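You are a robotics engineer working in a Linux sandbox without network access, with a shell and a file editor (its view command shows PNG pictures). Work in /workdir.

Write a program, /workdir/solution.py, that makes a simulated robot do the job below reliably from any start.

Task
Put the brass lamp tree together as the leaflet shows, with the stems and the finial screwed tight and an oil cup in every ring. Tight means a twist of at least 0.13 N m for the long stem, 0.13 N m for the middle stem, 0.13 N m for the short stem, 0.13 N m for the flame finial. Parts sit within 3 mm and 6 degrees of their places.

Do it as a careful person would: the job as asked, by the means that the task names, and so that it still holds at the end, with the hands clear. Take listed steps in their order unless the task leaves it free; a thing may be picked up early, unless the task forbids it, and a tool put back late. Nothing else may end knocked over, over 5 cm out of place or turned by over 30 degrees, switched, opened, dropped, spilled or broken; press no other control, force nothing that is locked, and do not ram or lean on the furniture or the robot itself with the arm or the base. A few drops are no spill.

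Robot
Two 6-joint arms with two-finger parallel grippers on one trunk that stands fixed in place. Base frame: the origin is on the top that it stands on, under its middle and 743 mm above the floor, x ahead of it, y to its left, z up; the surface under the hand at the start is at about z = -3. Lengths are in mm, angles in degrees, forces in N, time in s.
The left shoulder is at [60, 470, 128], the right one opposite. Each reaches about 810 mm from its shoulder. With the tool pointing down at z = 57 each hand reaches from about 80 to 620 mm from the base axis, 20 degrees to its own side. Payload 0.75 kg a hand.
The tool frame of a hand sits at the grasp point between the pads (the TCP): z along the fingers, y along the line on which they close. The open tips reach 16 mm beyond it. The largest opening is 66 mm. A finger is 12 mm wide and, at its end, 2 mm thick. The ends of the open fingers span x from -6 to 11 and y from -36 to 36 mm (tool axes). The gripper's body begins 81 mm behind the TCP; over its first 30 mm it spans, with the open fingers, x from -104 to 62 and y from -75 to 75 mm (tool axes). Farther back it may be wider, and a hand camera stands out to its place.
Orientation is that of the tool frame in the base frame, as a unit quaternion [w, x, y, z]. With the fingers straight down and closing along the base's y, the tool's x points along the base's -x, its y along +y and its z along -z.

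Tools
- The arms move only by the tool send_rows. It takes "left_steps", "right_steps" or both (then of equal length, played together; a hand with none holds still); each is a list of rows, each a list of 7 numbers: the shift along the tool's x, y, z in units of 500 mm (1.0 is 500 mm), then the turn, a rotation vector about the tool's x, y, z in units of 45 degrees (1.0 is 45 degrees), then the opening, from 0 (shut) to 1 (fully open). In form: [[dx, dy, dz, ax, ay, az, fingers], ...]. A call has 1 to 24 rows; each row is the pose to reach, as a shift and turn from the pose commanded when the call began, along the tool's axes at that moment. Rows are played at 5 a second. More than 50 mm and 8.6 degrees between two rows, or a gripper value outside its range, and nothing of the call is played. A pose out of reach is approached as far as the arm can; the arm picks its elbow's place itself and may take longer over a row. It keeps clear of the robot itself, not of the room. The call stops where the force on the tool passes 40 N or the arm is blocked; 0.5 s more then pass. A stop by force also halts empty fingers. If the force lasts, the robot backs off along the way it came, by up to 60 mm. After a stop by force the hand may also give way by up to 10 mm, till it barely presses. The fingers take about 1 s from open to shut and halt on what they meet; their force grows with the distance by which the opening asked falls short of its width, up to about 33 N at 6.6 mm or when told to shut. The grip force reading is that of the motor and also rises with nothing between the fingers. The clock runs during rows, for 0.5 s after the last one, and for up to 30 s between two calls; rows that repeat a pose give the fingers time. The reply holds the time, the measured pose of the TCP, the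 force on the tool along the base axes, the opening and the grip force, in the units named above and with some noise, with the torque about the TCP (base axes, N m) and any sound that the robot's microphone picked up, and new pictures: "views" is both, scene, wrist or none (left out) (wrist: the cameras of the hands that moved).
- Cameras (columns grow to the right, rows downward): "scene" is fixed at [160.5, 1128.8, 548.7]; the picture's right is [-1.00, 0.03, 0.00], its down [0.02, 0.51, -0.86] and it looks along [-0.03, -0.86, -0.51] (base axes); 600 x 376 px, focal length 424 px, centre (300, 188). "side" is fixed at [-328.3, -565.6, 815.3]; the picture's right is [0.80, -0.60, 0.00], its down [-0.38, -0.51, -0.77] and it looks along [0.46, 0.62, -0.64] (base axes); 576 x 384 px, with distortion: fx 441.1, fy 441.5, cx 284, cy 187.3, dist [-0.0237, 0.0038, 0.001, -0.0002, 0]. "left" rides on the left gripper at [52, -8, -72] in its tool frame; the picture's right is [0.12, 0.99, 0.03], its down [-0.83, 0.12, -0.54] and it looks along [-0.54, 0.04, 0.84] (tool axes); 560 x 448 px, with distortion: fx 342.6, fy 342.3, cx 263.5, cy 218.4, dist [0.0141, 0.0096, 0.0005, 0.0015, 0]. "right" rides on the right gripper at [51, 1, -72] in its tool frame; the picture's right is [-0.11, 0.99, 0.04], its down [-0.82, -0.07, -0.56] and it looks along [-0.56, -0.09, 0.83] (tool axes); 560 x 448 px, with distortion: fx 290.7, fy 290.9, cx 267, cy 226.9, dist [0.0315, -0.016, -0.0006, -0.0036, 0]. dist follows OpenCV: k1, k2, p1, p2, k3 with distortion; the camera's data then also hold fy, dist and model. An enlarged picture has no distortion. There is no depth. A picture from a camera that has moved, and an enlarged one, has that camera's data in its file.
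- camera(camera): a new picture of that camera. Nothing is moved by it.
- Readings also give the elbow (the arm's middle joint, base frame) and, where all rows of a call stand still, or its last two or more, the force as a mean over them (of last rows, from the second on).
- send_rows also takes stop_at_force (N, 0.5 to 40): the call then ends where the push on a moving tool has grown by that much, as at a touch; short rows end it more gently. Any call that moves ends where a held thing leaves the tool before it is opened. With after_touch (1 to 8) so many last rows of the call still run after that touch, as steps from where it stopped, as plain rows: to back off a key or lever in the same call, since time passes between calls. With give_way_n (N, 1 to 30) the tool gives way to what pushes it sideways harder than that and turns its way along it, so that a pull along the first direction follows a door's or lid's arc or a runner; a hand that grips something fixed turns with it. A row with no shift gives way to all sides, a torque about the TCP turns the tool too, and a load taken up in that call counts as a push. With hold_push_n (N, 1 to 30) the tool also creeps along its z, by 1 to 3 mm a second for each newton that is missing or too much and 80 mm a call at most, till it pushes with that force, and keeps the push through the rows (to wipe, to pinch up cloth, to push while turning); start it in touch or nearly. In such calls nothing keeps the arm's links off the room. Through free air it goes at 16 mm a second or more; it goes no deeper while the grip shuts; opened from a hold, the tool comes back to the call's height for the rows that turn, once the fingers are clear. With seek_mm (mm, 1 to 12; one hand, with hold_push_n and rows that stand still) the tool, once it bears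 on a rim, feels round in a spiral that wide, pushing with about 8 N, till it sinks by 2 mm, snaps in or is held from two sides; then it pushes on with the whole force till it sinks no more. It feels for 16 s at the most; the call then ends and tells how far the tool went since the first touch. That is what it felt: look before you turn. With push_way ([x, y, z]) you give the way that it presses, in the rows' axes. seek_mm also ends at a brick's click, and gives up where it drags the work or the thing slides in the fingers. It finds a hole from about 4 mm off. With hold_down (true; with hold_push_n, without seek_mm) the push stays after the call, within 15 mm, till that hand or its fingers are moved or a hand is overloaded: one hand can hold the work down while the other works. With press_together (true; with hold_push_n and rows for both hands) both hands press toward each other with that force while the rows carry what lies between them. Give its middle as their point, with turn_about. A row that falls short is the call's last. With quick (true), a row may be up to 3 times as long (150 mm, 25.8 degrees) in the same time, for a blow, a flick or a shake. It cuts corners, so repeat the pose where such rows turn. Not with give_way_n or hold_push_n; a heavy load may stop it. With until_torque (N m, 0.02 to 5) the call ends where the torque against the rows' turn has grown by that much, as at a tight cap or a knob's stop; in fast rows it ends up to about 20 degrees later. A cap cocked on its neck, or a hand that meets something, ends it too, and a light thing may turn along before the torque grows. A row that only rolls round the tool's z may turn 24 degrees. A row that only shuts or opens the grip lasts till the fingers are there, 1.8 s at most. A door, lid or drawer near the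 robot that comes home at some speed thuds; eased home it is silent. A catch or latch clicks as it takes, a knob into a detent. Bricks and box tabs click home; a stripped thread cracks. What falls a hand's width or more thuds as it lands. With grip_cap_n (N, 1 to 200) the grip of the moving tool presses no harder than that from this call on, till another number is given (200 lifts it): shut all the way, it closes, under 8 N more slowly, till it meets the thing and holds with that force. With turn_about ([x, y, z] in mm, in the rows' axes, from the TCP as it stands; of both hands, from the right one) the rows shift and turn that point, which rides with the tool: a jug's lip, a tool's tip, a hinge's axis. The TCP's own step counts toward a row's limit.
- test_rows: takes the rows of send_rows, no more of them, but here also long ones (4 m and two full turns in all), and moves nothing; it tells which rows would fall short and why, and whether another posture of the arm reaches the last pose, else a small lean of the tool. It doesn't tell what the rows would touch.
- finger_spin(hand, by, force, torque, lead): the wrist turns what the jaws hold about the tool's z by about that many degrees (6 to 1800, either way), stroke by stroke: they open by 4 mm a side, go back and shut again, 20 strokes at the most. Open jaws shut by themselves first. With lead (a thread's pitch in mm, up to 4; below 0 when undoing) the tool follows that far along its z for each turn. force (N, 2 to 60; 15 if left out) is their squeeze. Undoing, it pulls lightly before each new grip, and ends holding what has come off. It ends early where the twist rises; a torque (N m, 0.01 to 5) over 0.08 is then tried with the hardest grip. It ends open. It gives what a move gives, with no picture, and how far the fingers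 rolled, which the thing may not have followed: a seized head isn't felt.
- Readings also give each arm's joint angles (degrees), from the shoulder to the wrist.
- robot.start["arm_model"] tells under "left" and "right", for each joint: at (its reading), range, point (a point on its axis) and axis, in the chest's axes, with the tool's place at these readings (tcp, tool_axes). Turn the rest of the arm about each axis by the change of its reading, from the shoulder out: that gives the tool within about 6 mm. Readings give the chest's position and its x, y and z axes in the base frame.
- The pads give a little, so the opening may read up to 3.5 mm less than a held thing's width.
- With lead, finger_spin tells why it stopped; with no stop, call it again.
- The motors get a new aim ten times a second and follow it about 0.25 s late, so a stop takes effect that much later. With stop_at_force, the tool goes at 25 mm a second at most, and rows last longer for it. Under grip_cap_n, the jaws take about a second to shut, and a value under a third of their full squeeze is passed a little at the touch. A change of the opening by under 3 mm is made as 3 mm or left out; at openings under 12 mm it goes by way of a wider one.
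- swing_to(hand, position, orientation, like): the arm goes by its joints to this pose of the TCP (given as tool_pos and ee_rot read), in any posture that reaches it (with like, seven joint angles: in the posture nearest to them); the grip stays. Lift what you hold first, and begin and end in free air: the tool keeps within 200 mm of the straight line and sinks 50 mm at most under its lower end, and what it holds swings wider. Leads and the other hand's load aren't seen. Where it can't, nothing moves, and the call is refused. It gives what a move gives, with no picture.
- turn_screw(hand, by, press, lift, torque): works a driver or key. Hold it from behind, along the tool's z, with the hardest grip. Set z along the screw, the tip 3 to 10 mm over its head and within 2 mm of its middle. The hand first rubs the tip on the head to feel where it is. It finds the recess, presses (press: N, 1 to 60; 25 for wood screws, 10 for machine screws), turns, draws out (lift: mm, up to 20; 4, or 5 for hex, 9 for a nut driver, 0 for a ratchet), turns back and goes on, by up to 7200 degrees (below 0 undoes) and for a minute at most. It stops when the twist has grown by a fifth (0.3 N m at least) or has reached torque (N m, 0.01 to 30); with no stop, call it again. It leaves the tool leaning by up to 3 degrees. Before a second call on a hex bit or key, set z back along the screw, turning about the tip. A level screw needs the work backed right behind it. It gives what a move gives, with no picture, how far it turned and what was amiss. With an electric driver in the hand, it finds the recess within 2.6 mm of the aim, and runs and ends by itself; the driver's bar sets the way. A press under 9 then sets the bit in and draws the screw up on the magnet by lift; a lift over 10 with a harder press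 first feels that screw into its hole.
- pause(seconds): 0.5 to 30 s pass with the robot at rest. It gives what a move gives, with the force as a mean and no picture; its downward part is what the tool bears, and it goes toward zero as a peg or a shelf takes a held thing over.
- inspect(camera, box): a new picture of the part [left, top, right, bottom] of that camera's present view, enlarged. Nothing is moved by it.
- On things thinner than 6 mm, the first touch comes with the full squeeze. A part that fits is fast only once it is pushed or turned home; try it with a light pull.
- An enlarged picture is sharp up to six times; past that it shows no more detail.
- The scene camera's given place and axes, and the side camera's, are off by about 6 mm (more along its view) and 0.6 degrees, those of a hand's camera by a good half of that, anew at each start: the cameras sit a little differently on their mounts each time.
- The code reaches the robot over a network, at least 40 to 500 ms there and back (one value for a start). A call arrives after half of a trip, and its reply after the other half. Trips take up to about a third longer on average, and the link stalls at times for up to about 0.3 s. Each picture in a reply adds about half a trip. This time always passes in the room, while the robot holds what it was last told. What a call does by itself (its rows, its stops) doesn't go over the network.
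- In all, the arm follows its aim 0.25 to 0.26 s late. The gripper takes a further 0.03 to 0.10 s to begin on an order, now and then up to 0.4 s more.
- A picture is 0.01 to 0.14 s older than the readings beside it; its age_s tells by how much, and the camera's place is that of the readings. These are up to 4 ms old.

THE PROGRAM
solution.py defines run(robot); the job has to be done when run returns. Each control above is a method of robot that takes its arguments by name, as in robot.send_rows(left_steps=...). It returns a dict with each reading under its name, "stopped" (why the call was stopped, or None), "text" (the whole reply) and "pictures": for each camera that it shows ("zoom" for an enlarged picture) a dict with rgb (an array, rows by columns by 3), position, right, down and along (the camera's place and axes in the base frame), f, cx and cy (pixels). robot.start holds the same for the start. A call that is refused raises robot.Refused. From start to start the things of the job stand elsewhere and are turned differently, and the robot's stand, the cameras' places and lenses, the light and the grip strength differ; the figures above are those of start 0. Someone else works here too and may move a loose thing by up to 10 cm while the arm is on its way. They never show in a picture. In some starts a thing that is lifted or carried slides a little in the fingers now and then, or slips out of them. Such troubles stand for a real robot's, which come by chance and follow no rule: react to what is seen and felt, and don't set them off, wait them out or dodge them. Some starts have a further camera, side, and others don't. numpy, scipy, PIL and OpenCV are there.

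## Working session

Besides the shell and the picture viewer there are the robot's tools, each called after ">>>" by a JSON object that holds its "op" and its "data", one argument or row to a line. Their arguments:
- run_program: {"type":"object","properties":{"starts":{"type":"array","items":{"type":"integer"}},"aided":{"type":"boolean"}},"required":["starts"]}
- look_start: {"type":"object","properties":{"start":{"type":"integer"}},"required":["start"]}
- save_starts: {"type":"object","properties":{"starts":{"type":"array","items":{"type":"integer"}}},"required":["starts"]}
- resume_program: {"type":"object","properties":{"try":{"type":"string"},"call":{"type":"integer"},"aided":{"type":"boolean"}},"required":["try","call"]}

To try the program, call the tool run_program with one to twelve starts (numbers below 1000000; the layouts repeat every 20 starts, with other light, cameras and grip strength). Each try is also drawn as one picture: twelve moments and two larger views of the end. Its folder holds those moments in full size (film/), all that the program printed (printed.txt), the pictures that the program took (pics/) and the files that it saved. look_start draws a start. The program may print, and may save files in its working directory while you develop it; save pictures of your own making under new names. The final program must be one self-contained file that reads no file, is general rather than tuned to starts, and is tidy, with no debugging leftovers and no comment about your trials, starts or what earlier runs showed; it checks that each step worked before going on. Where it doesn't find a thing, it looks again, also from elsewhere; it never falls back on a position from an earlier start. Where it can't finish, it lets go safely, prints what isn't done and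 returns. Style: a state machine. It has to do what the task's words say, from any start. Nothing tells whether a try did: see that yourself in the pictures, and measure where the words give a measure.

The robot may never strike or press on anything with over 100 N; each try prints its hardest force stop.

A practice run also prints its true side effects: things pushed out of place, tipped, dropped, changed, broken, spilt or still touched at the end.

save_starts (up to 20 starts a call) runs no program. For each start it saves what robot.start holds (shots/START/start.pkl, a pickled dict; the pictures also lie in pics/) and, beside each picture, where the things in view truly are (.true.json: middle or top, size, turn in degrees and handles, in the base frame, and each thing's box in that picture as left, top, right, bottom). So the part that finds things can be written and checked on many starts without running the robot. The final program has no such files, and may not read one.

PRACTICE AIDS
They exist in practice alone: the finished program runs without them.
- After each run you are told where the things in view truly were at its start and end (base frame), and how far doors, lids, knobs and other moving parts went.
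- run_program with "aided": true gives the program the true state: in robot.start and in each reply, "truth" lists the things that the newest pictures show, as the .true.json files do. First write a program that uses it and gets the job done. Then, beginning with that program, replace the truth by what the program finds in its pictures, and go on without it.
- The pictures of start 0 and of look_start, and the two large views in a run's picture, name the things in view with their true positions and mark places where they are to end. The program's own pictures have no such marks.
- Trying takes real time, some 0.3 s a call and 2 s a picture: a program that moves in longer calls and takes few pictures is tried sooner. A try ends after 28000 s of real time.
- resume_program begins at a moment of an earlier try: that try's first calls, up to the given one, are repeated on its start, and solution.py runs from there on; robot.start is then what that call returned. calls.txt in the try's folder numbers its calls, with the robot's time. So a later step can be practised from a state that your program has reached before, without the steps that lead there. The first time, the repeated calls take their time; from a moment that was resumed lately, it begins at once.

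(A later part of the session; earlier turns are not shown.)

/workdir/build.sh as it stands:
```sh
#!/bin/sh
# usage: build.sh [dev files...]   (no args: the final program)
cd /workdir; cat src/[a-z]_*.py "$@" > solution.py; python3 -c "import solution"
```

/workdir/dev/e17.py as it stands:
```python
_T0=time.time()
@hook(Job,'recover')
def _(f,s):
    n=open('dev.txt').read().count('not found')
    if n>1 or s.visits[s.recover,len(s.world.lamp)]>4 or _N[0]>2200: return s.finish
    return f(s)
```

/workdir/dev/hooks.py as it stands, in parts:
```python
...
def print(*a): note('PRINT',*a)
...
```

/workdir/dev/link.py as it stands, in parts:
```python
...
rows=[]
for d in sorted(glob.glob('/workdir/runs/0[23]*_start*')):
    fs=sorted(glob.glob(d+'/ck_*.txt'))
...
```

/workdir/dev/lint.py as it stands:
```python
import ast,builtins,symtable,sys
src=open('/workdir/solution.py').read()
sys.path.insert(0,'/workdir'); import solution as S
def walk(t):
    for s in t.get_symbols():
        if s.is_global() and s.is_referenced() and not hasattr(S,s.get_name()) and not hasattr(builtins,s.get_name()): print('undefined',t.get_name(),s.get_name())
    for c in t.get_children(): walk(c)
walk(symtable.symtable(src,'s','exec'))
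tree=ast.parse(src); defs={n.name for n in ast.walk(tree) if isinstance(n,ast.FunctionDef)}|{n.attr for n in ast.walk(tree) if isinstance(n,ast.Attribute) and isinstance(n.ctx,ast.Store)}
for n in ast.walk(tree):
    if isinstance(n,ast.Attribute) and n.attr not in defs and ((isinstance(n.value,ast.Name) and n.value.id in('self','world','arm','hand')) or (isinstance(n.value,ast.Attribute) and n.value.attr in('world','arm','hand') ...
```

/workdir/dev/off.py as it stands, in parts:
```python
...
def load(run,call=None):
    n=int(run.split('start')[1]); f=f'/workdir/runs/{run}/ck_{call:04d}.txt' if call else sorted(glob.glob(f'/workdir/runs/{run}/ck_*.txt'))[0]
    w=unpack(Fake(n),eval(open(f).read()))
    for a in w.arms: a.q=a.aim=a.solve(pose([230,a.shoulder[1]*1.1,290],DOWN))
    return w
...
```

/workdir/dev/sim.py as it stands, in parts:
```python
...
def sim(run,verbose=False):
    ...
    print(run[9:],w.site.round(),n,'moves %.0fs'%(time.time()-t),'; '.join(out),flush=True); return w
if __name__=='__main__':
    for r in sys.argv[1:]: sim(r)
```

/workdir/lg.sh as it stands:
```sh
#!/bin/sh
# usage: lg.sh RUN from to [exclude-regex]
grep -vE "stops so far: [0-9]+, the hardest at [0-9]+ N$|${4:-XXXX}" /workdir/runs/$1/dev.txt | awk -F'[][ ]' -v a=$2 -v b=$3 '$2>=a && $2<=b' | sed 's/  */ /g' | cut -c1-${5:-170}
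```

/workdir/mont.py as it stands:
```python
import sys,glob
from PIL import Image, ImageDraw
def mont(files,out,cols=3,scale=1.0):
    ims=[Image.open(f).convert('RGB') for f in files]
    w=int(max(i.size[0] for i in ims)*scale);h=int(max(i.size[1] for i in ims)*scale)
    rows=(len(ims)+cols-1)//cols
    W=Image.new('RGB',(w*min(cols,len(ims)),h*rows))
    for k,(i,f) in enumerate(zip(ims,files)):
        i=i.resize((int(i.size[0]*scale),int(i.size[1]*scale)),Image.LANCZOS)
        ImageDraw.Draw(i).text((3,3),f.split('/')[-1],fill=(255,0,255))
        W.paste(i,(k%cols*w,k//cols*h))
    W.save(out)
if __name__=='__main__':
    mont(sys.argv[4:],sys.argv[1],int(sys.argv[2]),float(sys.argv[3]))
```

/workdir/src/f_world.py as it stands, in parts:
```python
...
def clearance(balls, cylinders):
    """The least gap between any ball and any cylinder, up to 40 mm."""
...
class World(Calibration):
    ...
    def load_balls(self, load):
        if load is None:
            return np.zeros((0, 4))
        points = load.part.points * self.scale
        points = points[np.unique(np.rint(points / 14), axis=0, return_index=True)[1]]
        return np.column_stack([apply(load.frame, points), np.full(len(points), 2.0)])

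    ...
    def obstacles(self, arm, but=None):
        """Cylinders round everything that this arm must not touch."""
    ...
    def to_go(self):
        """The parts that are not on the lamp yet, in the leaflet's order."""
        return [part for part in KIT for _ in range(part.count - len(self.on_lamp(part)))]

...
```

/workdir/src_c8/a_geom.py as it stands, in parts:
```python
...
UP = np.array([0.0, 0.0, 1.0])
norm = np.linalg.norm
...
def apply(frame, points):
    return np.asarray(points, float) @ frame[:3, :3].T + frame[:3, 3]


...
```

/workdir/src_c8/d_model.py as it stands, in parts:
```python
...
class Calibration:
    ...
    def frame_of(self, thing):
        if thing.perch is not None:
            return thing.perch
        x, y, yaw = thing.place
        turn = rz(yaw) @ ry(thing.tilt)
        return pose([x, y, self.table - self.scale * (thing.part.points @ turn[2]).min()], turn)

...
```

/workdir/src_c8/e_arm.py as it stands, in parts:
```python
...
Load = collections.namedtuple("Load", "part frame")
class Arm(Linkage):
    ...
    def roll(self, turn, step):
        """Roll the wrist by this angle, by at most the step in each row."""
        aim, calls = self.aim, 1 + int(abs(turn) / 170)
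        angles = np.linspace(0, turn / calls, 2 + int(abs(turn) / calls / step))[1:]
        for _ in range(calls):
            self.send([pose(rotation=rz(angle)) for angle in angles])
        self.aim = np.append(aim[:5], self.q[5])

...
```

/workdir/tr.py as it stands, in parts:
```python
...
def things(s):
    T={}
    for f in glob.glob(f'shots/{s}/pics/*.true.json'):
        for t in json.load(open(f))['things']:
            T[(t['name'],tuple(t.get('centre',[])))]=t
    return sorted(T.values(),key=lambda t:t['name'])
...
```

View /tmp/a.png

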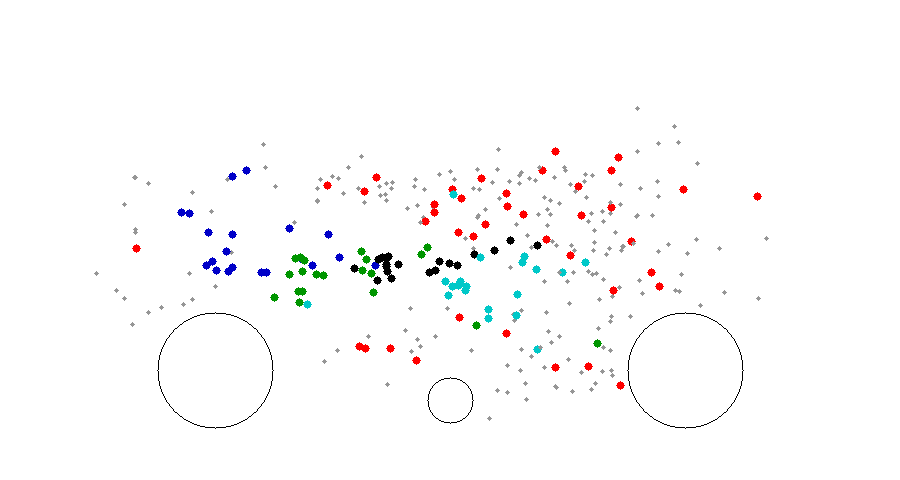

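```bash
cd /workdir && cat > dev/shuf.py <<'E'
import sim as M
from off import *
R={}
for d in sorted(glob.glob('/workdir/runs/0[23]*_start*')):
    if glob.glob(d+'/ck_*.txt') and d.split('/')[-1][:3] in ('028','029','030','031','036','037') and '036_start157' not in d: R[int(d.split('start')[1])%20]=d.split('/')[-1]
def shuffled(seed):
    g=np.random.default_rng(seed); run=R[sorted(R)[seed%len(R)]]; w=load(run)
    small=[t for t in w.things if t.part.radius<35]; P=[apply(w.frame_of(t),t.part.height/2*w.scale*UP)[:2] for t in small]
    w.things=[t for t in w.things if t not in small]
    for t in sorted(small,key=lambda t:-t.part.height):
        ob=w.obstacles(None); ob=ob[ob[:,4]>w.table]
        for k in range(400):
            i=g.integers(len(P)); t.place[2]=g.uniform(0,360); t.place[:2]=0
            t.place[:2]=P[i]+g.normal(size=2)*(5+k/10)-apply(w.frame_of(t),t.part.height/2*w.scale*UP)[:2]
            if clearance(w.load_balls(Load(t.part,w.frame_of(t))),ob)>9: break
        P.pop(i); w.things.append(t)
    return run,w
if __name__=='__main__':
    for seed in range(*map(int,sys.argv[1:])):
        run,w=shuffled(seed); M.load=lambda r:w; print(seed,end=' ')
        try: M.sim(run)
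        except Exception as e: print('FAIL',repr(e)[:60],w.to_go()[0].name,[d.round().tolist() for d in w.doubts],flush=True)
E
./build.sh dev/hooks.py dev/e17.py; mkdir -p /tmp/sh && cd dev && (OMP_NUM_THREADS=1 timeout 560 python3 shuf.py 0 200 2 > /tmp/sh/a.txt 2>&1 & OMP_NUM_THREADS=1 timeout 560 python3 shuf.py 1 200 2 > /tmp/sh/b.txt 2>&1; wait); cat /tmp/sh/a.txt /tmp/sh/b.txt | wc -l;  cat /tmp/sh/a.txt /tmp/sh/b.txt | grep -E "FAIL|NO MOVE|45 moves|:1[0-9][0-9]" | cut -c1-260
```

```text
37
35 135 [265. 194.] 25 moves 51s middle stem@436,-119:80; finial@409,82:101
```

```bash
cd /workdir && cat > dev/leaf.py <<'E'
import glob,cv2,numpy as np,sys,os
R={}
for d in sorted(glob.glob('/workdir/runs/0[23]*_start*')):
    if len(glob.glob(d+'/pics/*.png'))>60: R[int(d.split('start')[1])]=d
os.makedirs('/tmp/leaf',exist_ok=True)
for n,d in sorted(R.items()):
    best=(0,None,None)
    for f in glob.glob(d+'/pics/*left.png')+glob.glob(d+'/pics/*right.png'):
        im=cv2.imread(f); h=cv2.cvtColor(im,cv2.COLOR_BGR2HSV)
        m=((h[...,1]<70)&(h[...,2]>125)).astype(np.uint8); m=cv2.morphologyEx(m,cv2.MORPH_CLOSE,np.ones((5,5)))
        for c in cv2.findContours(m,cv2.RETR_EXTERNAL,cv2.CHAIN_APPROX_SIMPLE)[0]:
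            a=cv2.contourArea(c)
            if a<3000: continue
            q=cv2.approxPolyDP(cv2.convexHull(c),8,True)[:,0]
            if len(q)!=4 or q.min()<3 or q[:,0].max()>556 or q[:,1].max()>444 or a<0.93*cv2.contourArea(q): continue
            k=np.zeros(m.shape,np.uint8); cv2.fillConvexPoly(k,q,1)
            if not 0.03<((h[...,1]>80)&(k>0)).sum()/a<0.4: continue
            if a>best[0]: best=(a,im,q)
    if best[1] is None: print(n,'none',end='; '); continue
    a,im,q=best
    if np.linalg.norm(q[0]-q[1])+np.linalg.norm(q[2]-q[3])<np.linalg.norm(q[1]-q[2])+np.linalg.norm(q[3]-q[0]): q=np.roll(q,1,0)
    o=cv2.warpPerspective(im,cv2.getPerspectiveTransform(np.float32(q),np.float32([[0,0],[330,0],[330,230],[0,230]])),(330,230),flags=cv2.INTER_CUBIC)
    cv2.imwrite(f'/tmp/leaf/{n%20:02d}_{n:03d}_{int(a):06d}.png',o)
E
python3 dev/leaf.py; echo; ls /tmp/leaf | tr '\n' ' '
```

```text
100 none; 101 none; 102 none; 103 none; 104 none; 105 none; 106 none; 107 none; 108 none; 109 none; 110 none; 111 none; 112 none; 113 none; 114 none; 115 none; 116 none; 117 none; 118 none; 119 none; 121 none; 122 none; 124 none; 126 none; 127 none; 128 none; 129 none; 130 none; 131 none; 132 none; 133 none; 134 none; 135 none; 137 none; 142 none; 143 none; 145 none; 147 none; 148 none; 149 none; 150 none; 153 none; 154 none; 156 none; 157 none; 158 none; 
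00_120_004979.png 19_139_004083.png 
```

```bash
cd /workdir && python3 mont.py /tmp/a.jpg 3 0.7 runs/037_start157/pics/000_side.png runs/037_start157/pics/000_scene.png $(ls runs/037_start157/pics/*left.png | sed -n 2,5p); python3 - <<'E'
import json
for f in ('side','scene'):
    d=json.load(open(f'/workdir/shots/17/pics/000_{f}.true.json')); print([k for k in d],[t['name'] for t in d['things'] if 'cup' not in t['name']])
E
```

```text
['time_s', 'things'] ['lamp foot', 'drip dish', 'lamp collar', 'large lamp cross', 'small lamp cross', 'crown dish', 'long stem', 'middle stem']
['time_s', 'things'] ['lamp foot', 'drip dish', 'lamp collar', 'large lamp cross', 'small lamp cross', 'crown dish', 'long stem', 'middle stem']
```

View /tmp/a.jpg

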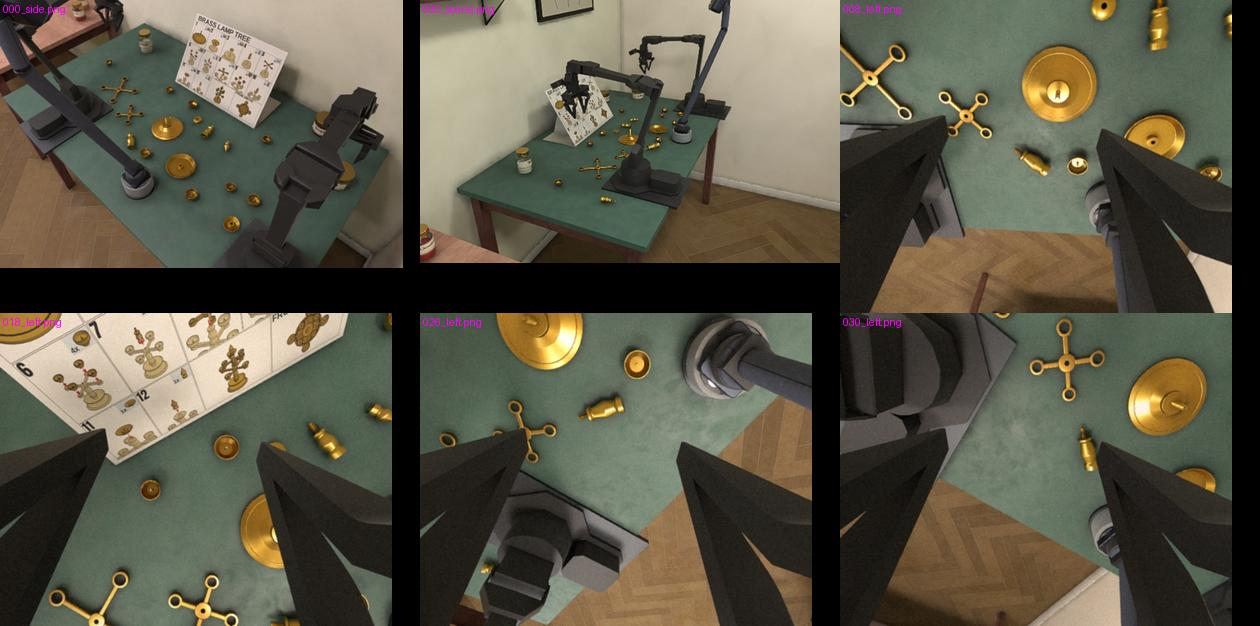

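```bash
cd /workdir && cat > dev/leaf.py <<'E'
import glob,cv2,numpy as np,sys,os
best=[]
for f in glob.glob('/workdir/runs/00[1-4]_start*/pics/*.png'):
    im=cv2.imread(f); h=cv2.cvtColor(im,cv2.COLOR_BGR2HSV); m=(h[...,1]<70)&(h[...,2]>150)
    best.append((float((cv2.Canny(im,80,160)>0)[cv2.dilate(m.astype(np.uint8),np.ones((3,3)))>0].sum()),f,im.shape))
for b in sorted(best)[::-1][:5]: print(b)
E
python3 dev/leaf.py
```

```text
(15365.0, '/workdir/runs/002_start0/pics/004_zoom.png', (384, 576, 3))
(11147.0, '/workdir/runs/002_start0/pics/002_zoom.png', (384, 576, 3))
(10321.0, '/workdir/runs/002_start0/pics/005_zoom.png', (384, 576, 3))
(10315.0, '/workdir/runs/002_start0/pics/006_zoom.png', (384, 576, 3))
(10055.0, '/workdir/runs/002_start0/pics/001_zoom.png', (384, 576, 3))
```

```bash
cd /workdir && python3 mont.py /tmp/a.jpg 2 1 runs/002_start0/pics/004_zoom.png runs/002_start0/pics/001_zoom.png; cat runs/002_start0/calls.txt | head -12 | cut -c1-120; ls runs | head -12 | tr '\n' ' '
```

```text
1 0.2 s inspect
2 0.8 s inspect
3 1.3 s inspect
4 1.9 s inspect
5 2.4 s inspect
6 3.0 s inspect
7 3.6 s inspect
8 4.1 s inspect
9 4.7 s inspect
10 5.3 s inspect
11 5.9 s inspect
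12 6.4 s inspect
002_start0 003_start0 003_start12 003_start5 004_start0 010_start5 011_start5 012_start5 013_start5 014_start5 015_start5 016_start5 
```

View /tmp/a.jpg

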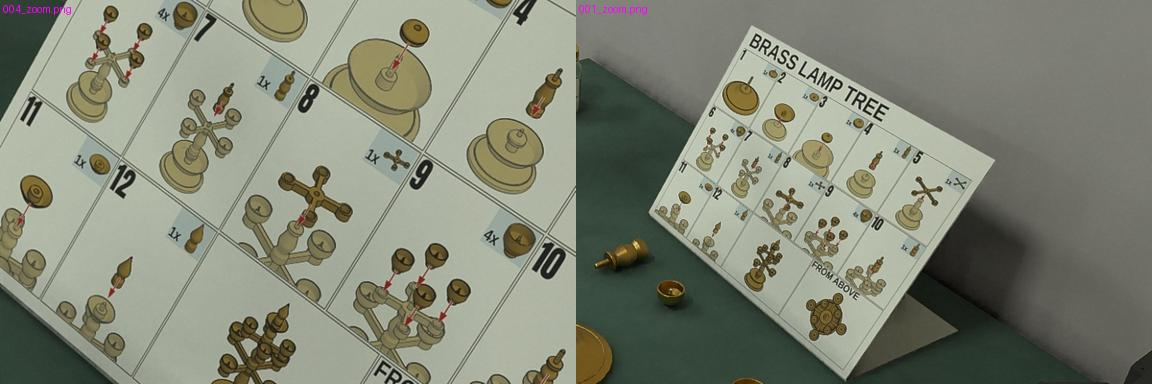

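```bash
cd /workdir && cat > dev/leaf.py <<'E'
import glob,cv2,numpy as np,sys,os
W,H=600,424
ref=cv2.warpPerspective(cv2.imread('/workdir/runs/002_start0/pics/001_zoom.png'),cv2.getPerspectiveTransform(np.float32([[176,25],[419,159],[270,380],[73,212]]),np.float32([[0,0],[W,0],[W,H],[0,H]])),(W,H),flags=cv2.INTER_CUBIC)
sift=cv2.SIFT_create(); kr,dr=sift.detectAndCompute(ref,None); bf=cv2.BFMatcher()
R={}
for d in sorted(glob.glob('/workdir/runs/0[23]*_start*')):
    if len(glob.glob(d+'/pics/*.png'))>60: R[int(d.split('start')[1])]=d
def hp(im): g=im[...,0].astype(np.float32); return cv2.GaussianBlur(g,(0,0),3)-cv2.GaussianBlur(g,(0,0),15)
out={}
for n,d in sorted(R.items()):
    mos=np.zeros_like(ref); sc=np.full((3,5),-1.)
    for f in sorted(glob.glob(d+'/pics/*left.png')+glob.glob(d+'/pics/*right.png')+glob.glob(d+'/pics/000_side.png'))[:26]:
        im=cv2.imread(f)
        if 'side' in f: im=cv2.resize(im,None,fx=2,fy=2,interpolation=cv2.INTER_CUBIC)
        k,de=sift.detectAndCompute(im,None)
        if de is None or len(de)<20: continue
        g=[a for a,b in bf.knnMatch(de,dr,k=2) if a.distance<0.8*b.distance]
        if len(g)<12: continue
        Hm,inl=cv2.findHomography(np.float32([k[a.queryIdx].pt for a in g]),np.float32([kr[a.trainIdx].pt for a in g]),cv2.RANSAC,4)
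        if Hm is None or inl.sum()<12: continue
        o=cv2.warpPerspective(im,Hm,(W,H)); a,b=hp(o),hp(ref)
        for r in range(3):
            for c in range(5):
                s=np.s_[50+r*122:172+r*122,8+c*117:125+c*117]; v=(a[s]*b[s]).sum()/(np.linalg.norm(a[s])*np.linalg.norm(b[s])+1)
                if v>sc[r,c]: sc[r,c]=v; mos[s]=o[s]
    out[n]=(sc,mos)
print(' | '.join('%d: %d %.2f'%(n,(s>0.8).sum(),s[2,2:].min()) for n,(s,m) in out.items()))
T=[]
for l in range(20):
    n=max((n for n in out if n%20==l),key=lambda n:out[n][0][2,2:].sum()); t=out[n][1][294:416,242:593].copy(); cv2.putText(t,str(n),(3,18),0,0.6,(255,0,255),2); T.append(t)
cv2.imwrite('/tmp/a.jpg',np.vstack([np.hstack(T[i:i+4]) for i in range(0,20,4)]))
E
python3 dev/leaf.py
```

```text
100: 15 0.98 | 101: 10 0.98 | 102: 15 0.96 | 103: 15 0.98 | 104: 15 0.98 | 105: 12 0.99 | 106: 9 0.95 | 107: 11 0.99 | 108: 9 0.82 | 109: 11 0.92 | 110: 15 0.97 | 111: 14 0.94 | 112: 10 0.99 | 113: 15 0.98 | 114: 15 0.98 | 115: 12 0.98 | 116: 12 0.99 | 117: 15 0.99 | 118: 10 0.98 | 119: 14 0.99 | 120: 15 0.98 | 121: 9 0.99 | 122: 14 0.96 | 124: 9 0.99 | 126: 14 0.97 | 127: 13 0.99 | 128: 15 0.99 | 129: 13 0.85 | 130: 15 0.97 | 131: 14 0.99 | 132: 15 0.99 | 133: 13 0.98 | 134: 13 0.97 | 135: 9 0.98 | 137: 15 0.99 | 139: 15 0.82 | 142: 15 0.96 | 143: 15 0.98 | 145: 11 0.82 | 147: 15 0.99 | 148: 14 0.98 | 149: 15 0.97 | 150: 15 0.95 | 153: 12 0.99 | 154: 15 0.97 | 156: 15 0.99 | 157: 15 0.98 | 158: 13 0.98
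```

View /tmp/a.jpg

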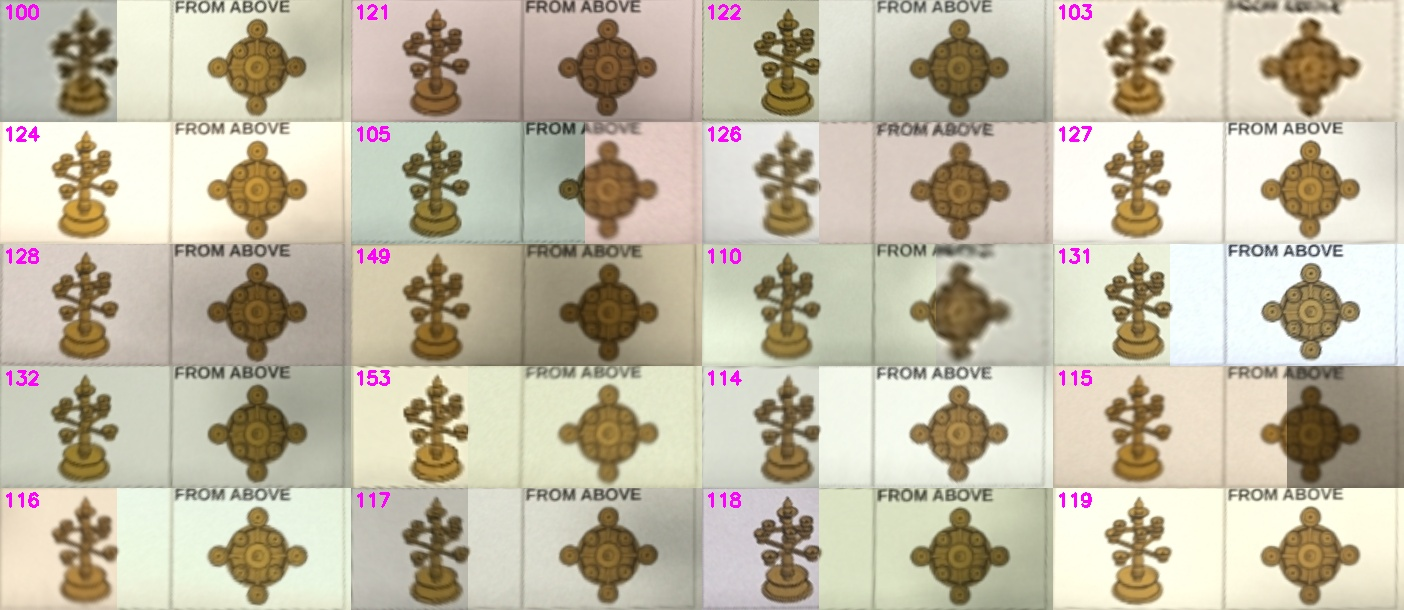

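```bash
cd /workdir && cat src/c_vision.py; cat build.sh; ./build.sh; python3 dev/lint.py; awk 'length>120' solution.py | wc -l; awk 'length>115' solution.py | wc -l; head -20 solution.py
```

```text
# --------------------------------------------------------------------------------------
# Pictures: brass blobs, and the fit of a part's outline and rims to the edges in a picture
# --------------------------------------------------------------------------------------

BRASS = 0.2     # least redness of brass; the table and the robot have less
TABLE = 0.05    # least greenness of the table
FINGER_COLOUR = np.array([1.0, 0.99, 0.88])


def grown(mask, margin):
    return cv2.dilate(np.uint8(mask), np.ones((2 * margin + 1,) * 2, np.uint8)) > 0


def patches(mask, least):
    """Masks of the connected patches, holes filled, the largest first."""
    borders = cv2.findContours(np.uint8(mask), cv2.RETR_EXTERNAL, cv2.CHAIN_APPROX_SIMPLE)[0]
    borders = sorted((b for b in borders if cv2.contourArea(b) > least), key=cv2.contourArea)
    return [cv2.drawContours(np.zeros(mask.shape, np.uint8), [b], 0, 1, -1) > 0 for b in reversed(borders)]


def halves(patch):
    """A patch taken as two things side by side: its thickest piece, and the largest piece of the rest."""
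    depth = cv2.distanceTransform(np.uint8(patch), cv2.DIST_L2, 5)
    for core in patches(depth > 0.7 * depth.max(), 0)[:1]:
        beyond = cv2.distanceTransform(np.uint8(~core), cv2.DIST_L2, 5) - 0.7 * depth.max()
        for rest in patches(patch & (beyond > 5), 0.08 * patch.sum())[:1]:
            return [patch & ~rest, rest]
    return []


class View:
    """One picture and its lens. Points are in the camera's frame."""

    def __init__(self, picture, balance=1.0):
        self.focal = np.array([picture["f"], picture.get("fy", picture["f"])])
        self.centre = np.array([picture["cx"], picture["cy"]]) - 0.5
        self.distortion = np.array(picture.get("dist", np.zeros(5)), float)
        axes = np.column_stack([picture["right"], picture["down"], picture["along"]])
        self.given = pose(picture["position"], Rotation.from_matrix(axes).as_matrix())
        self.image = cv2.GaussianBlur(np.float32(picture["rgb"] * balance), (0, 0), 0.9)
        red, green, blue = cv2.split(self.image)
        self.brass = (red - blue > BRASS * (red + blue + 12)) | ((red > 200) & (red > 0.93 * green))
        self.bare = cv2.blur((green - red) / (green + red + 12), (3, 3)) > TABLE
        self.size = np.array(red.shape[::-1])
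        self.hidden = np.zeros(red.shape, bool)

    def project(self, points):
        x, y = (points[:, :2] / np.maximum(points[:, 2:], 5.0)).T
        k1, k2, p1, p2, k3 = self.distortion
        r = np.minimum(x * x + y * y, 2.0)
        gain = 1 + r * (k1 + r * (k2 + r * k3))
        return self.centre + self.focal * np.column_stack([
            x * gain + 2 * p1 * x * y + p2 * (r + 2 * x * x),
            y * gain + 2 * p2 * x * y + p1 * (r + 2 * y * y)])

    def rays(self, pixels):
        flat = (np.asarray(pixels, float).reshape(-1, 1, 2) - self.centre) / self.focal
        flat = cv2.undistortPoints(flat, np.eye(3), self.distortion).reshape(-1, 2)
        return np.column_stack([flat, np.ones(len(flat))])

    def shows(self, pixels, border=3):
        inside = ((pixels > border) & (pixels < self.size - 1 - border)).all(axis=1)
        columns, rows = np.clip(np.rint(pixels), 0, self.size - 1).astype(int).T
        return inside & ~self.hidden[rows, columns]

    def paint(self, pieces, margin=0):
        """Mask of the pixels that these convex pieces cover."""
        mask = np.zeros(self.hidden.shape, np.uint8)
        for piece in pieces:
            if piece[:, 2].max() > 10:
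                hull = cv2.convexHull(np.rint(self.project(piece) * 8).astype(np.int32))
                cv2.fillConvexPoly(mask, hull, 1, shift=3)
        return grown(mask, margin)

    def blobs(self, least):
        """The patches of brass."""
        brass = cv2.morphologyEx(np.uint8(self.brass & ~self.hidden), cv2.MORPH_CLOSE, np.ones((3, 3), np.uint8))
        return patches(brass, least)

    def edges(self, pixels, normals, outline, reach):
        """All edges that cross the normals: whose normal, how far along it, and how clear."""
        steps = np.arange(-reach - 3, reach + 3.1, 0.5)
        grid = (pixels[:, None] + steps[:, None] * normals[:, None]).astype(np.float32)
        along = (normals[:, None, ::-1] * [1.5, -1.5]).astype(np.float32)
        one, two = (cv2.remap(self.image, grid + side, None, cv2.INTER_LINEAR,
                              borderMode=cv2.BORDER_REPLICATE) for side in (along, -along))
        colours = (one + two) / 2
        level = colours.mean(axis=2)[:, 5:-5] + 25
        slope = norm(colours[:, 6:-4] - colours[:, 4:-6], axis=2)
        skew = norm(one - two, axis=2)[:, 6:-6] / 3
        before, here, after = slope[:, :-2], slope[:, 1:-1], slope[:, 2:]
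        contrast = here / level[:, 1:-1]
        peaks = np.nonzero((here >= before) & (here > after) & (contrast > 0.03) & (here > 2 * skew))
        redness = (colours[..., 0] - colours[..., 2]) / (colours[..., 0] + colours[..., 2] + 12)
        leaves_brass = np.clip(np.minimum(redness[:, :-12], 1.5 * BRASS) - redness[:, 12:], 0, 0.25)
        strengths = (contrast / (contrast + 0.08) + 3 * outline[:, None] * leaves_brass)[peaks]
        fine = 0.25 * (before - after)[peaks] / (before - 2 * here + after)[peaks]
        return peaks[0], steps[6:-6][peaks[1]] + fine, strengths


def contour(view, part, frame, count=300):
    """What shows of a part's outline and rims: points, pixels, normals and rim numbers (0: outline)."""
    eye = inverse(frame)[2, 3]
    shapes = (part.pieces + [rim for rim in part.rims if rim[0, 2] < eye]
              + [rim for rim in part.lower_rims if rim[0, 2] > eye])
    points = apply(frame, np.vstack(shapes))
    pixels = view.project(points)
    first = np.cumsum([0] + [len(shape) for shape in shapes])
    hulls = [a + cv2.convexHull(pixels[a:b].astype(np.float32), returnPoints=False)[:, 0]
             for a, b in zip(first, first[1:])]
    start, end = np.concatenate(hulls), np.concatenate([np.roll(hull, -1) for hull in hulls])
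    bounds = np.cumsum([0] + [len(hull) for hull in hulls])
    sides = bounds[:len(part.pieces) + 1]
    way = pixels[end] - pixels[start]
    length = norm(way, axis=1) + 1e-9
    normals = way[:, ::-1] * [1, -1] / length[:, None]
    run = np.concatenate([[0], np.cumsum(length)])
    spacing = max(3.0, run[-1] / (2 * count))
    marks = np.arange(0.01, run[-1], spacing)
    side = np.searchsorted(run, marks) - 1
    share = ((marks - run[side]) / length[side])[:, None]
    samples = points[start[side]] * (1 - share) + points[end[side]] * share
    spots = view.project(samples)
    walls = slice(0, sides[-1])
    beyond = (spots + 0.4 * normals[side]) @ normals[walls].T - (normals * pixels[start]).sum(1)[walls]
    covered = np.maximum.reduceat(beyond, sides[:-1], axis=1) < 0.1
    rim = np.searchsorted(bounds[len(part.pieces):], side, side="right")
    bottoms, tops = np.array([(piece[:, 2].min(), piece[:, 2].max()) for piece in part.pieces]).T
    heights = ((samples - frame[:3, 3]) @ frame[:3, 2])[:, None]
    in_front = np.where(heights < eye, tops > heights + 0.5, bottoms < heights - 0.5)
    keep = ~(covered & ((rim == 0)[:, None] | in_front)).any(axis=1) & view.shows(spots)
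    return samples[keep], spots[keep], normals[side][keep], rim[keep]


def slide(view, part, frame, distance):
    """The frame moved across the line of sight to where the contour meets the most edges."""
    _, pixels, normals, _ = contour(view, part, frame, count=200)
    reach = distance * view.focal[0] / frame[2, 3]
    step = max(1.0, reach / 22)
    small = cv2.resize(view.image, None, fx=1 / step, fy=1 / step, interpolation=cv2.INTER_AREA)
    small = np.log(cv2.GaussianBlur(small, (0, 0), 0.6) + 25)
    slope = cv2.Sobel(small, -1, 1, 0) + 1j * cv2.Sobel(small, -1, 0, 1)
    grain = (slope ** 2).sum(axis=2)
    span = int(reach / step) + 1
    grain = np.pad(grain / (np.abs(grain) + 0.25), span + 1)
    columns, rows = np.rint((pixels + 0.5) / step + 0.5).astype(int).T
    score = np.zeros((2 * span + 1,) * 2)
    for row, column, turn in zip(rows, columns, (normals @ [1, -1j]) ** 2):
        score += (grain[row:row + 2 * span + 1, column:column + 2 * span + 1] * turn).real
    shifts = np.stack(np.meshgrid(*[np.arange(-span, span + 1)] * 2), axis=2).reshape(-1, 2)
    best = np.argmax(score.ravel() * (1 - 0.15 * (shifts ** 2).sum(axis=1) / span ** 2))
    return shifted(frame, [*(shifts[best] * step * frame[2, 3] / view.focal), 0])


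Match = collections.namedtuple("Match", "frame information quality")
NEAR, FAR = (14, 8, 3), (30, 18, 12, 8, 3)      # how many pixels off a fit looks for edges, round by round


def fit(view, part, frame, reaches=NEAR, spread=(5, 5, 5, 3, 3, 3)):
    """Refine a part's frame on the picture's edges; quality is the share of its contour found."""
    prior = np.diag(1 / np.square(spread, dtype=float))
    dice = np.random.default_rng(0)
    moved = np.zeros(6)
    for reach in reaches:
        points, pixels, normals, rim = contour(view, part, frame)
        rows, offsets, strengths = view.edges(pixels, normals, rim == 0, reach) if len(points) else ((),) * 3
        if len(rows) < 20:
            return Match(frame, prior, 0.0)
        push = np.column_stack([normals, -(normals * points[:, :2]).sum(axis=1) / points[:, 2]])
        push *= view.focal[0] / points[:, 2:]
        slopes = np.hstack([push, np.radians(np.cross(points - frame[:3, 3], push))])[rows]
        shares = np.bincount(rim)[rim] ** -0.5
        shares /= shares.sum()
        votes, width = 100 * strengths * shares[rows], 0.9 + reach / 12
        picks = dice.choice(len(rows), (800, 6), p=votes / votes.sum())
        drawn = slopes[picks].transpose(0, 2, 1)
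        changes = np.linalg.solve(drawn @ slopes[picks] + prior,
                                  drawn @ offsets[picks][..., None] - (prior @ moved)[:, None])[..., 0]
        changes[0] = 0
        scores = np.exp(-((changes @ slopes.T - offsets) / width).clip(-4, 4) ** 2 / 2) @ votes
        change = changes[np.argmax(scores - (changes + moved) ** 2 @ prior.diagonal() / 2)]
        for _ in range(5):
            weights = votes * np.exp(-((offsets - slopes @ change) / width) ** 2 / 2) / width ** 2
            information = slopes.T @ (slopes * weights[:, None])
            change = np.linalg.solve(information + prior, slopes.T @ (weights * offsets) - prior @ moved)
        frame, moved = nudged(frame, change), moved + change
    found = np.unique(rows[np.abs(offsets - slopes @ change) < 1.3])
    return Match(frame, information, float(shares[found].sum()))


#!/bin/sh
# usage: build.sh [dev files...]   (no args: the final program)
cd /workdir; cat src/[a-z]_*.py "$@" > solution.py; python3 -c "import solution"
undefined top self
undefined top load
0
7
import collections
import contextlib
import copy
import itertools

import cv2
import numpy as np
from scipy.sparse.csgraph import dijkstra
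from scipy.spatial.transform import Rotation

# --------------------------------------------------------------------------------------
# Geometry: poses are 4 x 4 matrices, lengths in mm, angles in degrees
# --------------------------------------------------------------------------------------

UP = np.array([0.0, 0.0, 1.0])
norm = np.linalg.norm


def rot(vector):
    """Rotation matrix of a rotation vector."""
```

```bash
cd /workdir && ./lg.sh 036_start145 752 790 "identify|move" 170 | head -24; echo; ./lg.sh 036_start156 975 1030 "identify" 200 | head -40; grep PRINT runs/036_start156/dev.txt | cut -c1-120 | tail -n +6; echo; ./lg.sh 036_start147 212 225 "identify|move" 170
```

```text
[752 t1187] match left small cup 0.99 at [301.7 -39.6 -0.2] off [ 0. -0.8 -0.7 0.2 0.4 -0. ]
[758 t1198] match left small cup 0.91 at [301.9 -39.9 42.8] off [-0.2 -1.1 0.9 0.3 0.1 -0. ]
[758 t1198] in hand [ 3.8 -0.1 10.1] axis [-10.4 -0.6 -56.3] w 34.00
[760 t1202] match left small cup 0.83 at [250.9 151.3 242. ] off [ 0.5 -0.1 -0.4 -0.4 0.2 -0. ]
[760 t1202] in hand [ 3.8 -0.1 10.4] axis [-10.1 -0.2 -56.4] w 34.00
[761 t1202] match left small cross 0.14 at [269.4 112.2 197.1] off [-7.1 -0.9 -2.4 -1.5 -0.2 0.4]
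[761 t1202] PRINT Trouble: the lamp is not where it was
[761 t1202] STATE recover
[765 t1210] match left small cup 0.84 at [142.8 -18.8 40.6] off [ 0.2 0.3 -0.7 -0.1 -0.3 -0. ]
[765 t1210] in hand [ 3.8 -0.1 10.4] axis [ -9.9 -0.5 -56.4] w 34.00
[771 t1220] match left small cup 0.98 at [138.1 -20.7 -0.2] off [ 0.6 0.1 1. -0.1 0.5 0. ]
[771 t1220] STATE inspect
[775 t1227] match left small cross 0.18 at [269.4 112.2 197.1] off [0.1 0.2 1.8 0.2 0.6 3.1]
[776 t1227] match left foot 0.91 at [269.5 112.4 0.4] off [ 0.3 -0.3 0.6 0.8 -1.2 0. ]
[777 t1227] match left large cup 0.97 at [204.7 165.2 136.5] off [ 0.4 1. -1.4 0.2 0.7 -0. ]
[778 t1227] match left large cup 0.98 at [334.6 58.7 136.6] off [ 0.6 0. -1.3 0. 0.3 -0. ]
[779 t1227] match left large cup 0.98 at [216.4 47. 136. ] off [ 0.1 0.2 -0.4 0.4 0.2 -0. ]
[780 t1227] match left large cup 0.96 at [322.9 176.8 136.9] off [ 1. 0.5 -1.8 -0.2 0.5 0. ]
[780 t1227] HEADINGS 50.45 44.64 4 cups 
[780 t1227] STATE search
[780 t1227] PICK left small cup 0 [138.8 -20.9 -40. ] cost 6.45 leans 0 0 to [307.2 148.9 200.4] FINAL
[782 t1234] match left small cup 0.94 at [138.8 -20.9 -0.2] off [-0.5 0.3 0.6 0.4 0.5 -0. ]
[787 t1243] match left small cup 0.92 at [137.7 -20.8 44.3] off [-0.6 -0.1 0.8 -0.4 0.3 -0. ]
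[787 t1243] in hand [ 4.2 -0.1 9.4] axis [ 0.3 -0.2 -57.3] w 34.20

[977 t1437] move r 2 [-128.9 -51.9 226.3] err [ 0.3 -0.8 1.4] dq [ 0.1 -0.19 -0.01 -0.21 0.2 0.2 ] F [0.8, 0.9, 3.5] w 66.00
[980 t1437] hunt large cup 0.84 near [-104.9 8.5 7.3] at [-122.4 13.8 15.3] slant 77
[982 t1456] move r 2 [ 230. -517. 290.] err [ 0.2 -0.1 -2.1] dq [ 0.23 0.16 0.32 -0.23 -0.12 0.14] F [3.9, -0.1, 2.6] w 66.00
[982 t1456] PICK left large cup 77.03 [-122.4 13.8 132.2] cost 62.78 leans 29 52 to [255.6 48.5 131.6] FINAL
[984 t1463] move l 2 [-140.7 54.6 74.7] err [ 1.8 -0.5 -2.4] dq [ 0.1 0.28 0.12 0.49 -0.04 -0.18] F [6.4, 7.5, 1.6] w 65.70
[985 t1463] match left large cup 0.17 at [-122.4 13.8 15.3] off [-14. -7.2 -8.9 -1.3 -1.1 -0.3]
[985 t1463] PRINT Trouble: the large cup is not where it was
[985 t1463] STATE recover
[985 t1463] STATE search
[986 t1467] move l 2 [-156. 64.4 214.2] err [-1.2 0. 1. ] dq [-0.19 0.19 -0.5 0.12 0.39 -0.06] F [7.1, 11.5, -4.2] w 65.70
[988 t1468] TEXT send_rows left hand out of reach, approached as far as the arm can: row 1 (row 1: the arm would meet the robot's body; short by 6.0 mm and 0.0 degrees)
[988 t1468] PRINT Trouble: the left arm did not get where it was sent
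[988 t1468] STATE recover
[988 t1468] STATE search
[989 t1469] TEXT send_rows left hand out of reach, approached as far as the arm can: row 1 (row 1: the arm would meet the robot's body; short by 6.0 mm and 2.0 degrees)
[989 t1469] PRINT Trouble: the left arm did not get where it was sent
[989 t1469] STATE recover
[989 t1469] STATE search
[990 t1470] TEXT send_rows left hand out of reach, approached as far as the arm can: row 1 (row 1: the arm would meet the robot's body; short by 9.0 mm and 1.0 degrees)
[990 t1470] PRINT Trouble: the left arm did not get where it was sent
[990 t1470] STATE recover
[990 t1470] STATE search
[991 t1472] move l 1 [-123.1 158.8 190.4] err [ 0.9 1.8 -0.2] dq [ 0.01 -0.26 0.13 0.03 0.42 -0.4 ] F [-2.5, -8.8, 2.7] w 65.70
[993 t1475] move l 1 [ 89.2 180.9 239.3] err [-3.5 4.2 -1.6] dq [-0.27 -1.34 1.51 -0.25 -0.81 -0.24] F [-2.0, -0.7, -5.5] w 65.70
[996 t1479] move l 1 [-133.4 219.1 221.5] err [ 2.6 -1.8 0.8] dq [ 0.66 0.21 -0.35 -0.13 0.53 0.82] F [4.7, 6.8, -4.9] w 65.70
[998 t1484] move l 1 [230. 517. 290.] err [-0.2 -1. 1.7] dq [-0.29 -0.07 -0.3 -0.01 0.27 -0.23] F [6.2, -0.4, 4.7] w 65.70
[999 t1488] move r 1 [ 88.2 -154.9 251. ] err [-0.3 0.1 -0.6] dq [ 0.31 0.02 0.1 -0.4 -0.09 0.42] F [-0.4, -8.1, -5.5] w 66.00
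[1002 t1492] move r 1 [ -98.9 -155.6 226.3] err [-1.1 -0.5 2.3] dq [-0.03 -0.08 -0.24 0.42 0.28 -0.37] F [-1.0, 10.6, 3.4] w 66.00
[1004 t1497] move r 1 [ 230. -517. 290.] err [ 2.1 -0.8 2. ] dq [-0.24 0.35 -0.62 0.17 0.01 -0.11] F [5.1, 1.2, 4.8] w 66.00
[1005 t1500] move l 1 [137.4 304.9 243.8] err [-0.4 1.5 -0.6] dq [ 0.01 -0.35 0.35 0.01 -0.06 -0.2 ] F [1.3, -1.2, 4.2] w 65.70
[1008 t1505] move l 1 [-129.9 285.6 221.5] err [ 0.6 0. -1.3] dq [ 0.11 0.19 0.07 -0.03 0.15 0.26] F [5.7, 4.4, -5.8] w 65.70
[1011 t1512] move l 2 [395.2 75.4 216.8] err [-3.9 -1.2 -1.5] dq [-0.2 -0.55 1.4 -0.49 -0.63 0.09] F [-7.1, 6.5, -2.0] w 65.70
[1014 t1512] hunt large cup 0.78 near [575.8 -24.1 7.3] at [593.8 -34.3 -2.1] slant 54
[1017 t1520] move l 1 [230. 517. 290.] err [1.6 0.2 0.6] dq [ 0.2 0.25 -0.26 -0.27 -0.11 -0.02] F [4.8, -1.0, 6.7] w 65.70
[1017 t1520] PICK right large cup 0 [381.8 44.4 -9.9] cost 20.08 leans 20 20 to [255.6 48.5 131.6] FINAL
[1018 t1525] move r 1 [371.8 30. 73.8] err [-0. -1.1 -3.6] dq [-0.13 0.19 0.29 0.28 -0.17 0.09] F [-5.1, -9.8, 0.2] w 66.00
[1019 t1525] match right large cup 0.99 at [381.8 44.4 -4.7] off [ 0.2 0.1 0.4 0.5 0.3 -0. ]
[1020 t1528] move r 3 [378.7 39.5 42.1] err [-1.8 1.4 1.3] dq [ 0.23 0.03 -0.34 -0.05 0.39 0.12] F [-6.6, -11.3, 1.4] w 60.00
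[1021 t1529] move r 1 [378.4 39.3 43.2] err [ 0.6 -0.1 -0.8] dq [-0.03 -0.08 0.36 -0.13 -0.55 0.07] F [7.0, 11.7, -0.3] w 60.00
[1022 t1531] move r 2 [381.8 44. 27. ] err [-0.2 -0.3 0.8] dq [ 0.07 -0. -0.2 -0.26 0.42 0.23] F [-9.8, -12.9, 0.3] w 60.00
[990 t1470] PRINT Trouble: the left arm did not get where it was sent
[1435 t2095] PRINT The lamp is together.

[212 t347] match left small cross 0.86 at [ 39.8 159.3 38.4] off [ 0.3 -0.5 -0.4 -0.5 -0.5 0. ]
[213 t347] match left small cross 0.71 at [ 40.1 158.8 38. ] off [-0.4 0.5 0.9 0.8 0.5 -1.2]
[213 t347] in hand [ 3.9 0.1 10.1] axis [ -0.7 -0.1 -57.3] w 28.50
[219 t357] match left small cross 0.91 at [ 38.8 159. -3.2] off [ 0.2 -0.6 1.4 -0.2 0.6 0.2]
[221 t361] match left foot 0.00 at [269.3 127.3 -3.1] off [ 5.3 0.1 3.6 0. -0. 0. ]
[221 t361] PRINT Trouble: the lamp is not where it was
[221 t361] STATE recover
[221 t361] STATE search
[224 t364] STATE choose_site
```

```bash
cd /workdir && ./lg.sh 036_start156 545 980 "move|match|in hand|TWIST|REGRIP|PRESS|CAUGHT|CHECKPOINT|STATE check|TRUTH" 130 | head -70; python3 mont.py /tmp/a.jpg 3 0.7 runs/036_start156/m0980.jpg runs/036_start156/m1014.jpg runs/036_start156/m0554.jpg runs/036_start157/m0286.jpg runs/036_start157/m0293.jpg runs/036_start145/m0761.jpg
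```

```text
[552 t780] PICK right large cup 0 [ 30.1 -282.4 7.9] cost 34.64 leans 0 0 to [100. 40. -4.5] 
[554 t786] PRINT Trouble: the large cup is not where it was
[554 t786] STATE recover
[554 t786] STATE search
[557 t789] identify large cup 0 [ 28.2 -281.8 -12.7] 0.71 0.73
[557 t789] PICK right large cup 0 [ 29.5 -281.5 -12.7] cost 33.52 leans 0 0 to [100. 40. -4.5] 
[559 t795] PRINT Trouble: the large cup is not where it was
[559 t795] STATE recover
[559 t795] STATE search
[562 t798] hunt large cup 0.82 near [-115.7 5.8 7.5] at [-105.7 33.2 10.3] slant 103
[563 t798] identify large cup 0 [ 29.8 -282.5 -9.4] 0.92 0.93
[563 t798] PICK right large cup 0 [ 29.8 -281.2 -9.4] cost 34.78 leans 0 0 to [100. 40. -4.5] 
[581 t838] PICK left large cup 0 [101.9 40.3 59.8] cost 8.04 leans 0 0 to [260.8 214.7 131.2] FINAL
[609 t882] PICK left middle stem 94.70 [279. 658.1 -48.1] cost 35.87 leans 40 55 to [420. 520. -4.6] 
[626 t912] PICK left middle stem 0 [ 420. 519.6 -100. ] cost 6.70 leans 0 0 to [259.5 134.1 138.4] FINAL
[738 t1070] STATE tighten
[750 t1084] STATE inspect
[757 t1088] HEADINGS 87.23 4 cups 
[757 t1088] STATE search
[757 t1088] PICK left small cross 0 [224.1 -27.4 42.1] cost 7.59 leans 0 0 to [258.7 132.5 193.2] FINAL
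[790 t1145] PICK right small cup 0 [ 233.1 -336.1 73.8] cost 27.84 leans 40 40 to [221.8 95.6 196.8] FINAL
[811 t1183] PICK right small cup 0 [ 445.6 -265.5 -40.6] cost 34.31 leans 0 0 to [100. 40. -4.6] 
[829 t1236] PICK left small cup 0 [ 99.3 39.2 120.3] cost 8.83 leans 0 0 to [298.3 167.1 196.8] FINAL
[849 t1274] PICK right small cup 0 [507.1 -93.1 1.5] cost 33.91 leans 50 50 to [296.9 96.7 196.8] FINAL
[875 t1315] PICK right small cup 0 [428.5 -42.8 79.7] cost 36.74 leans 50 50 to [223. 167.2 196.8] FINAL
[924 t1397] STATE inspect
[970 t1420] HEADINGS 87.42 44.12 7 cups 
[970 t1420] STATE search
[976 t1434] identify finial 0 [-95.4 -45.1 20.1] 0.05 0.18
[979 t1437] identify finial 0 [-106.7 7.8 -88.3] 0.11 0.30
[979 t1437] identify finial 0 [-106.7 16.2 -84.1] 0.06 0.16
[980 t1437] hunt large cup 0.84 near [-104.9 8.5 7.3] at [-122.4 13.8 15.3] slant 77
```

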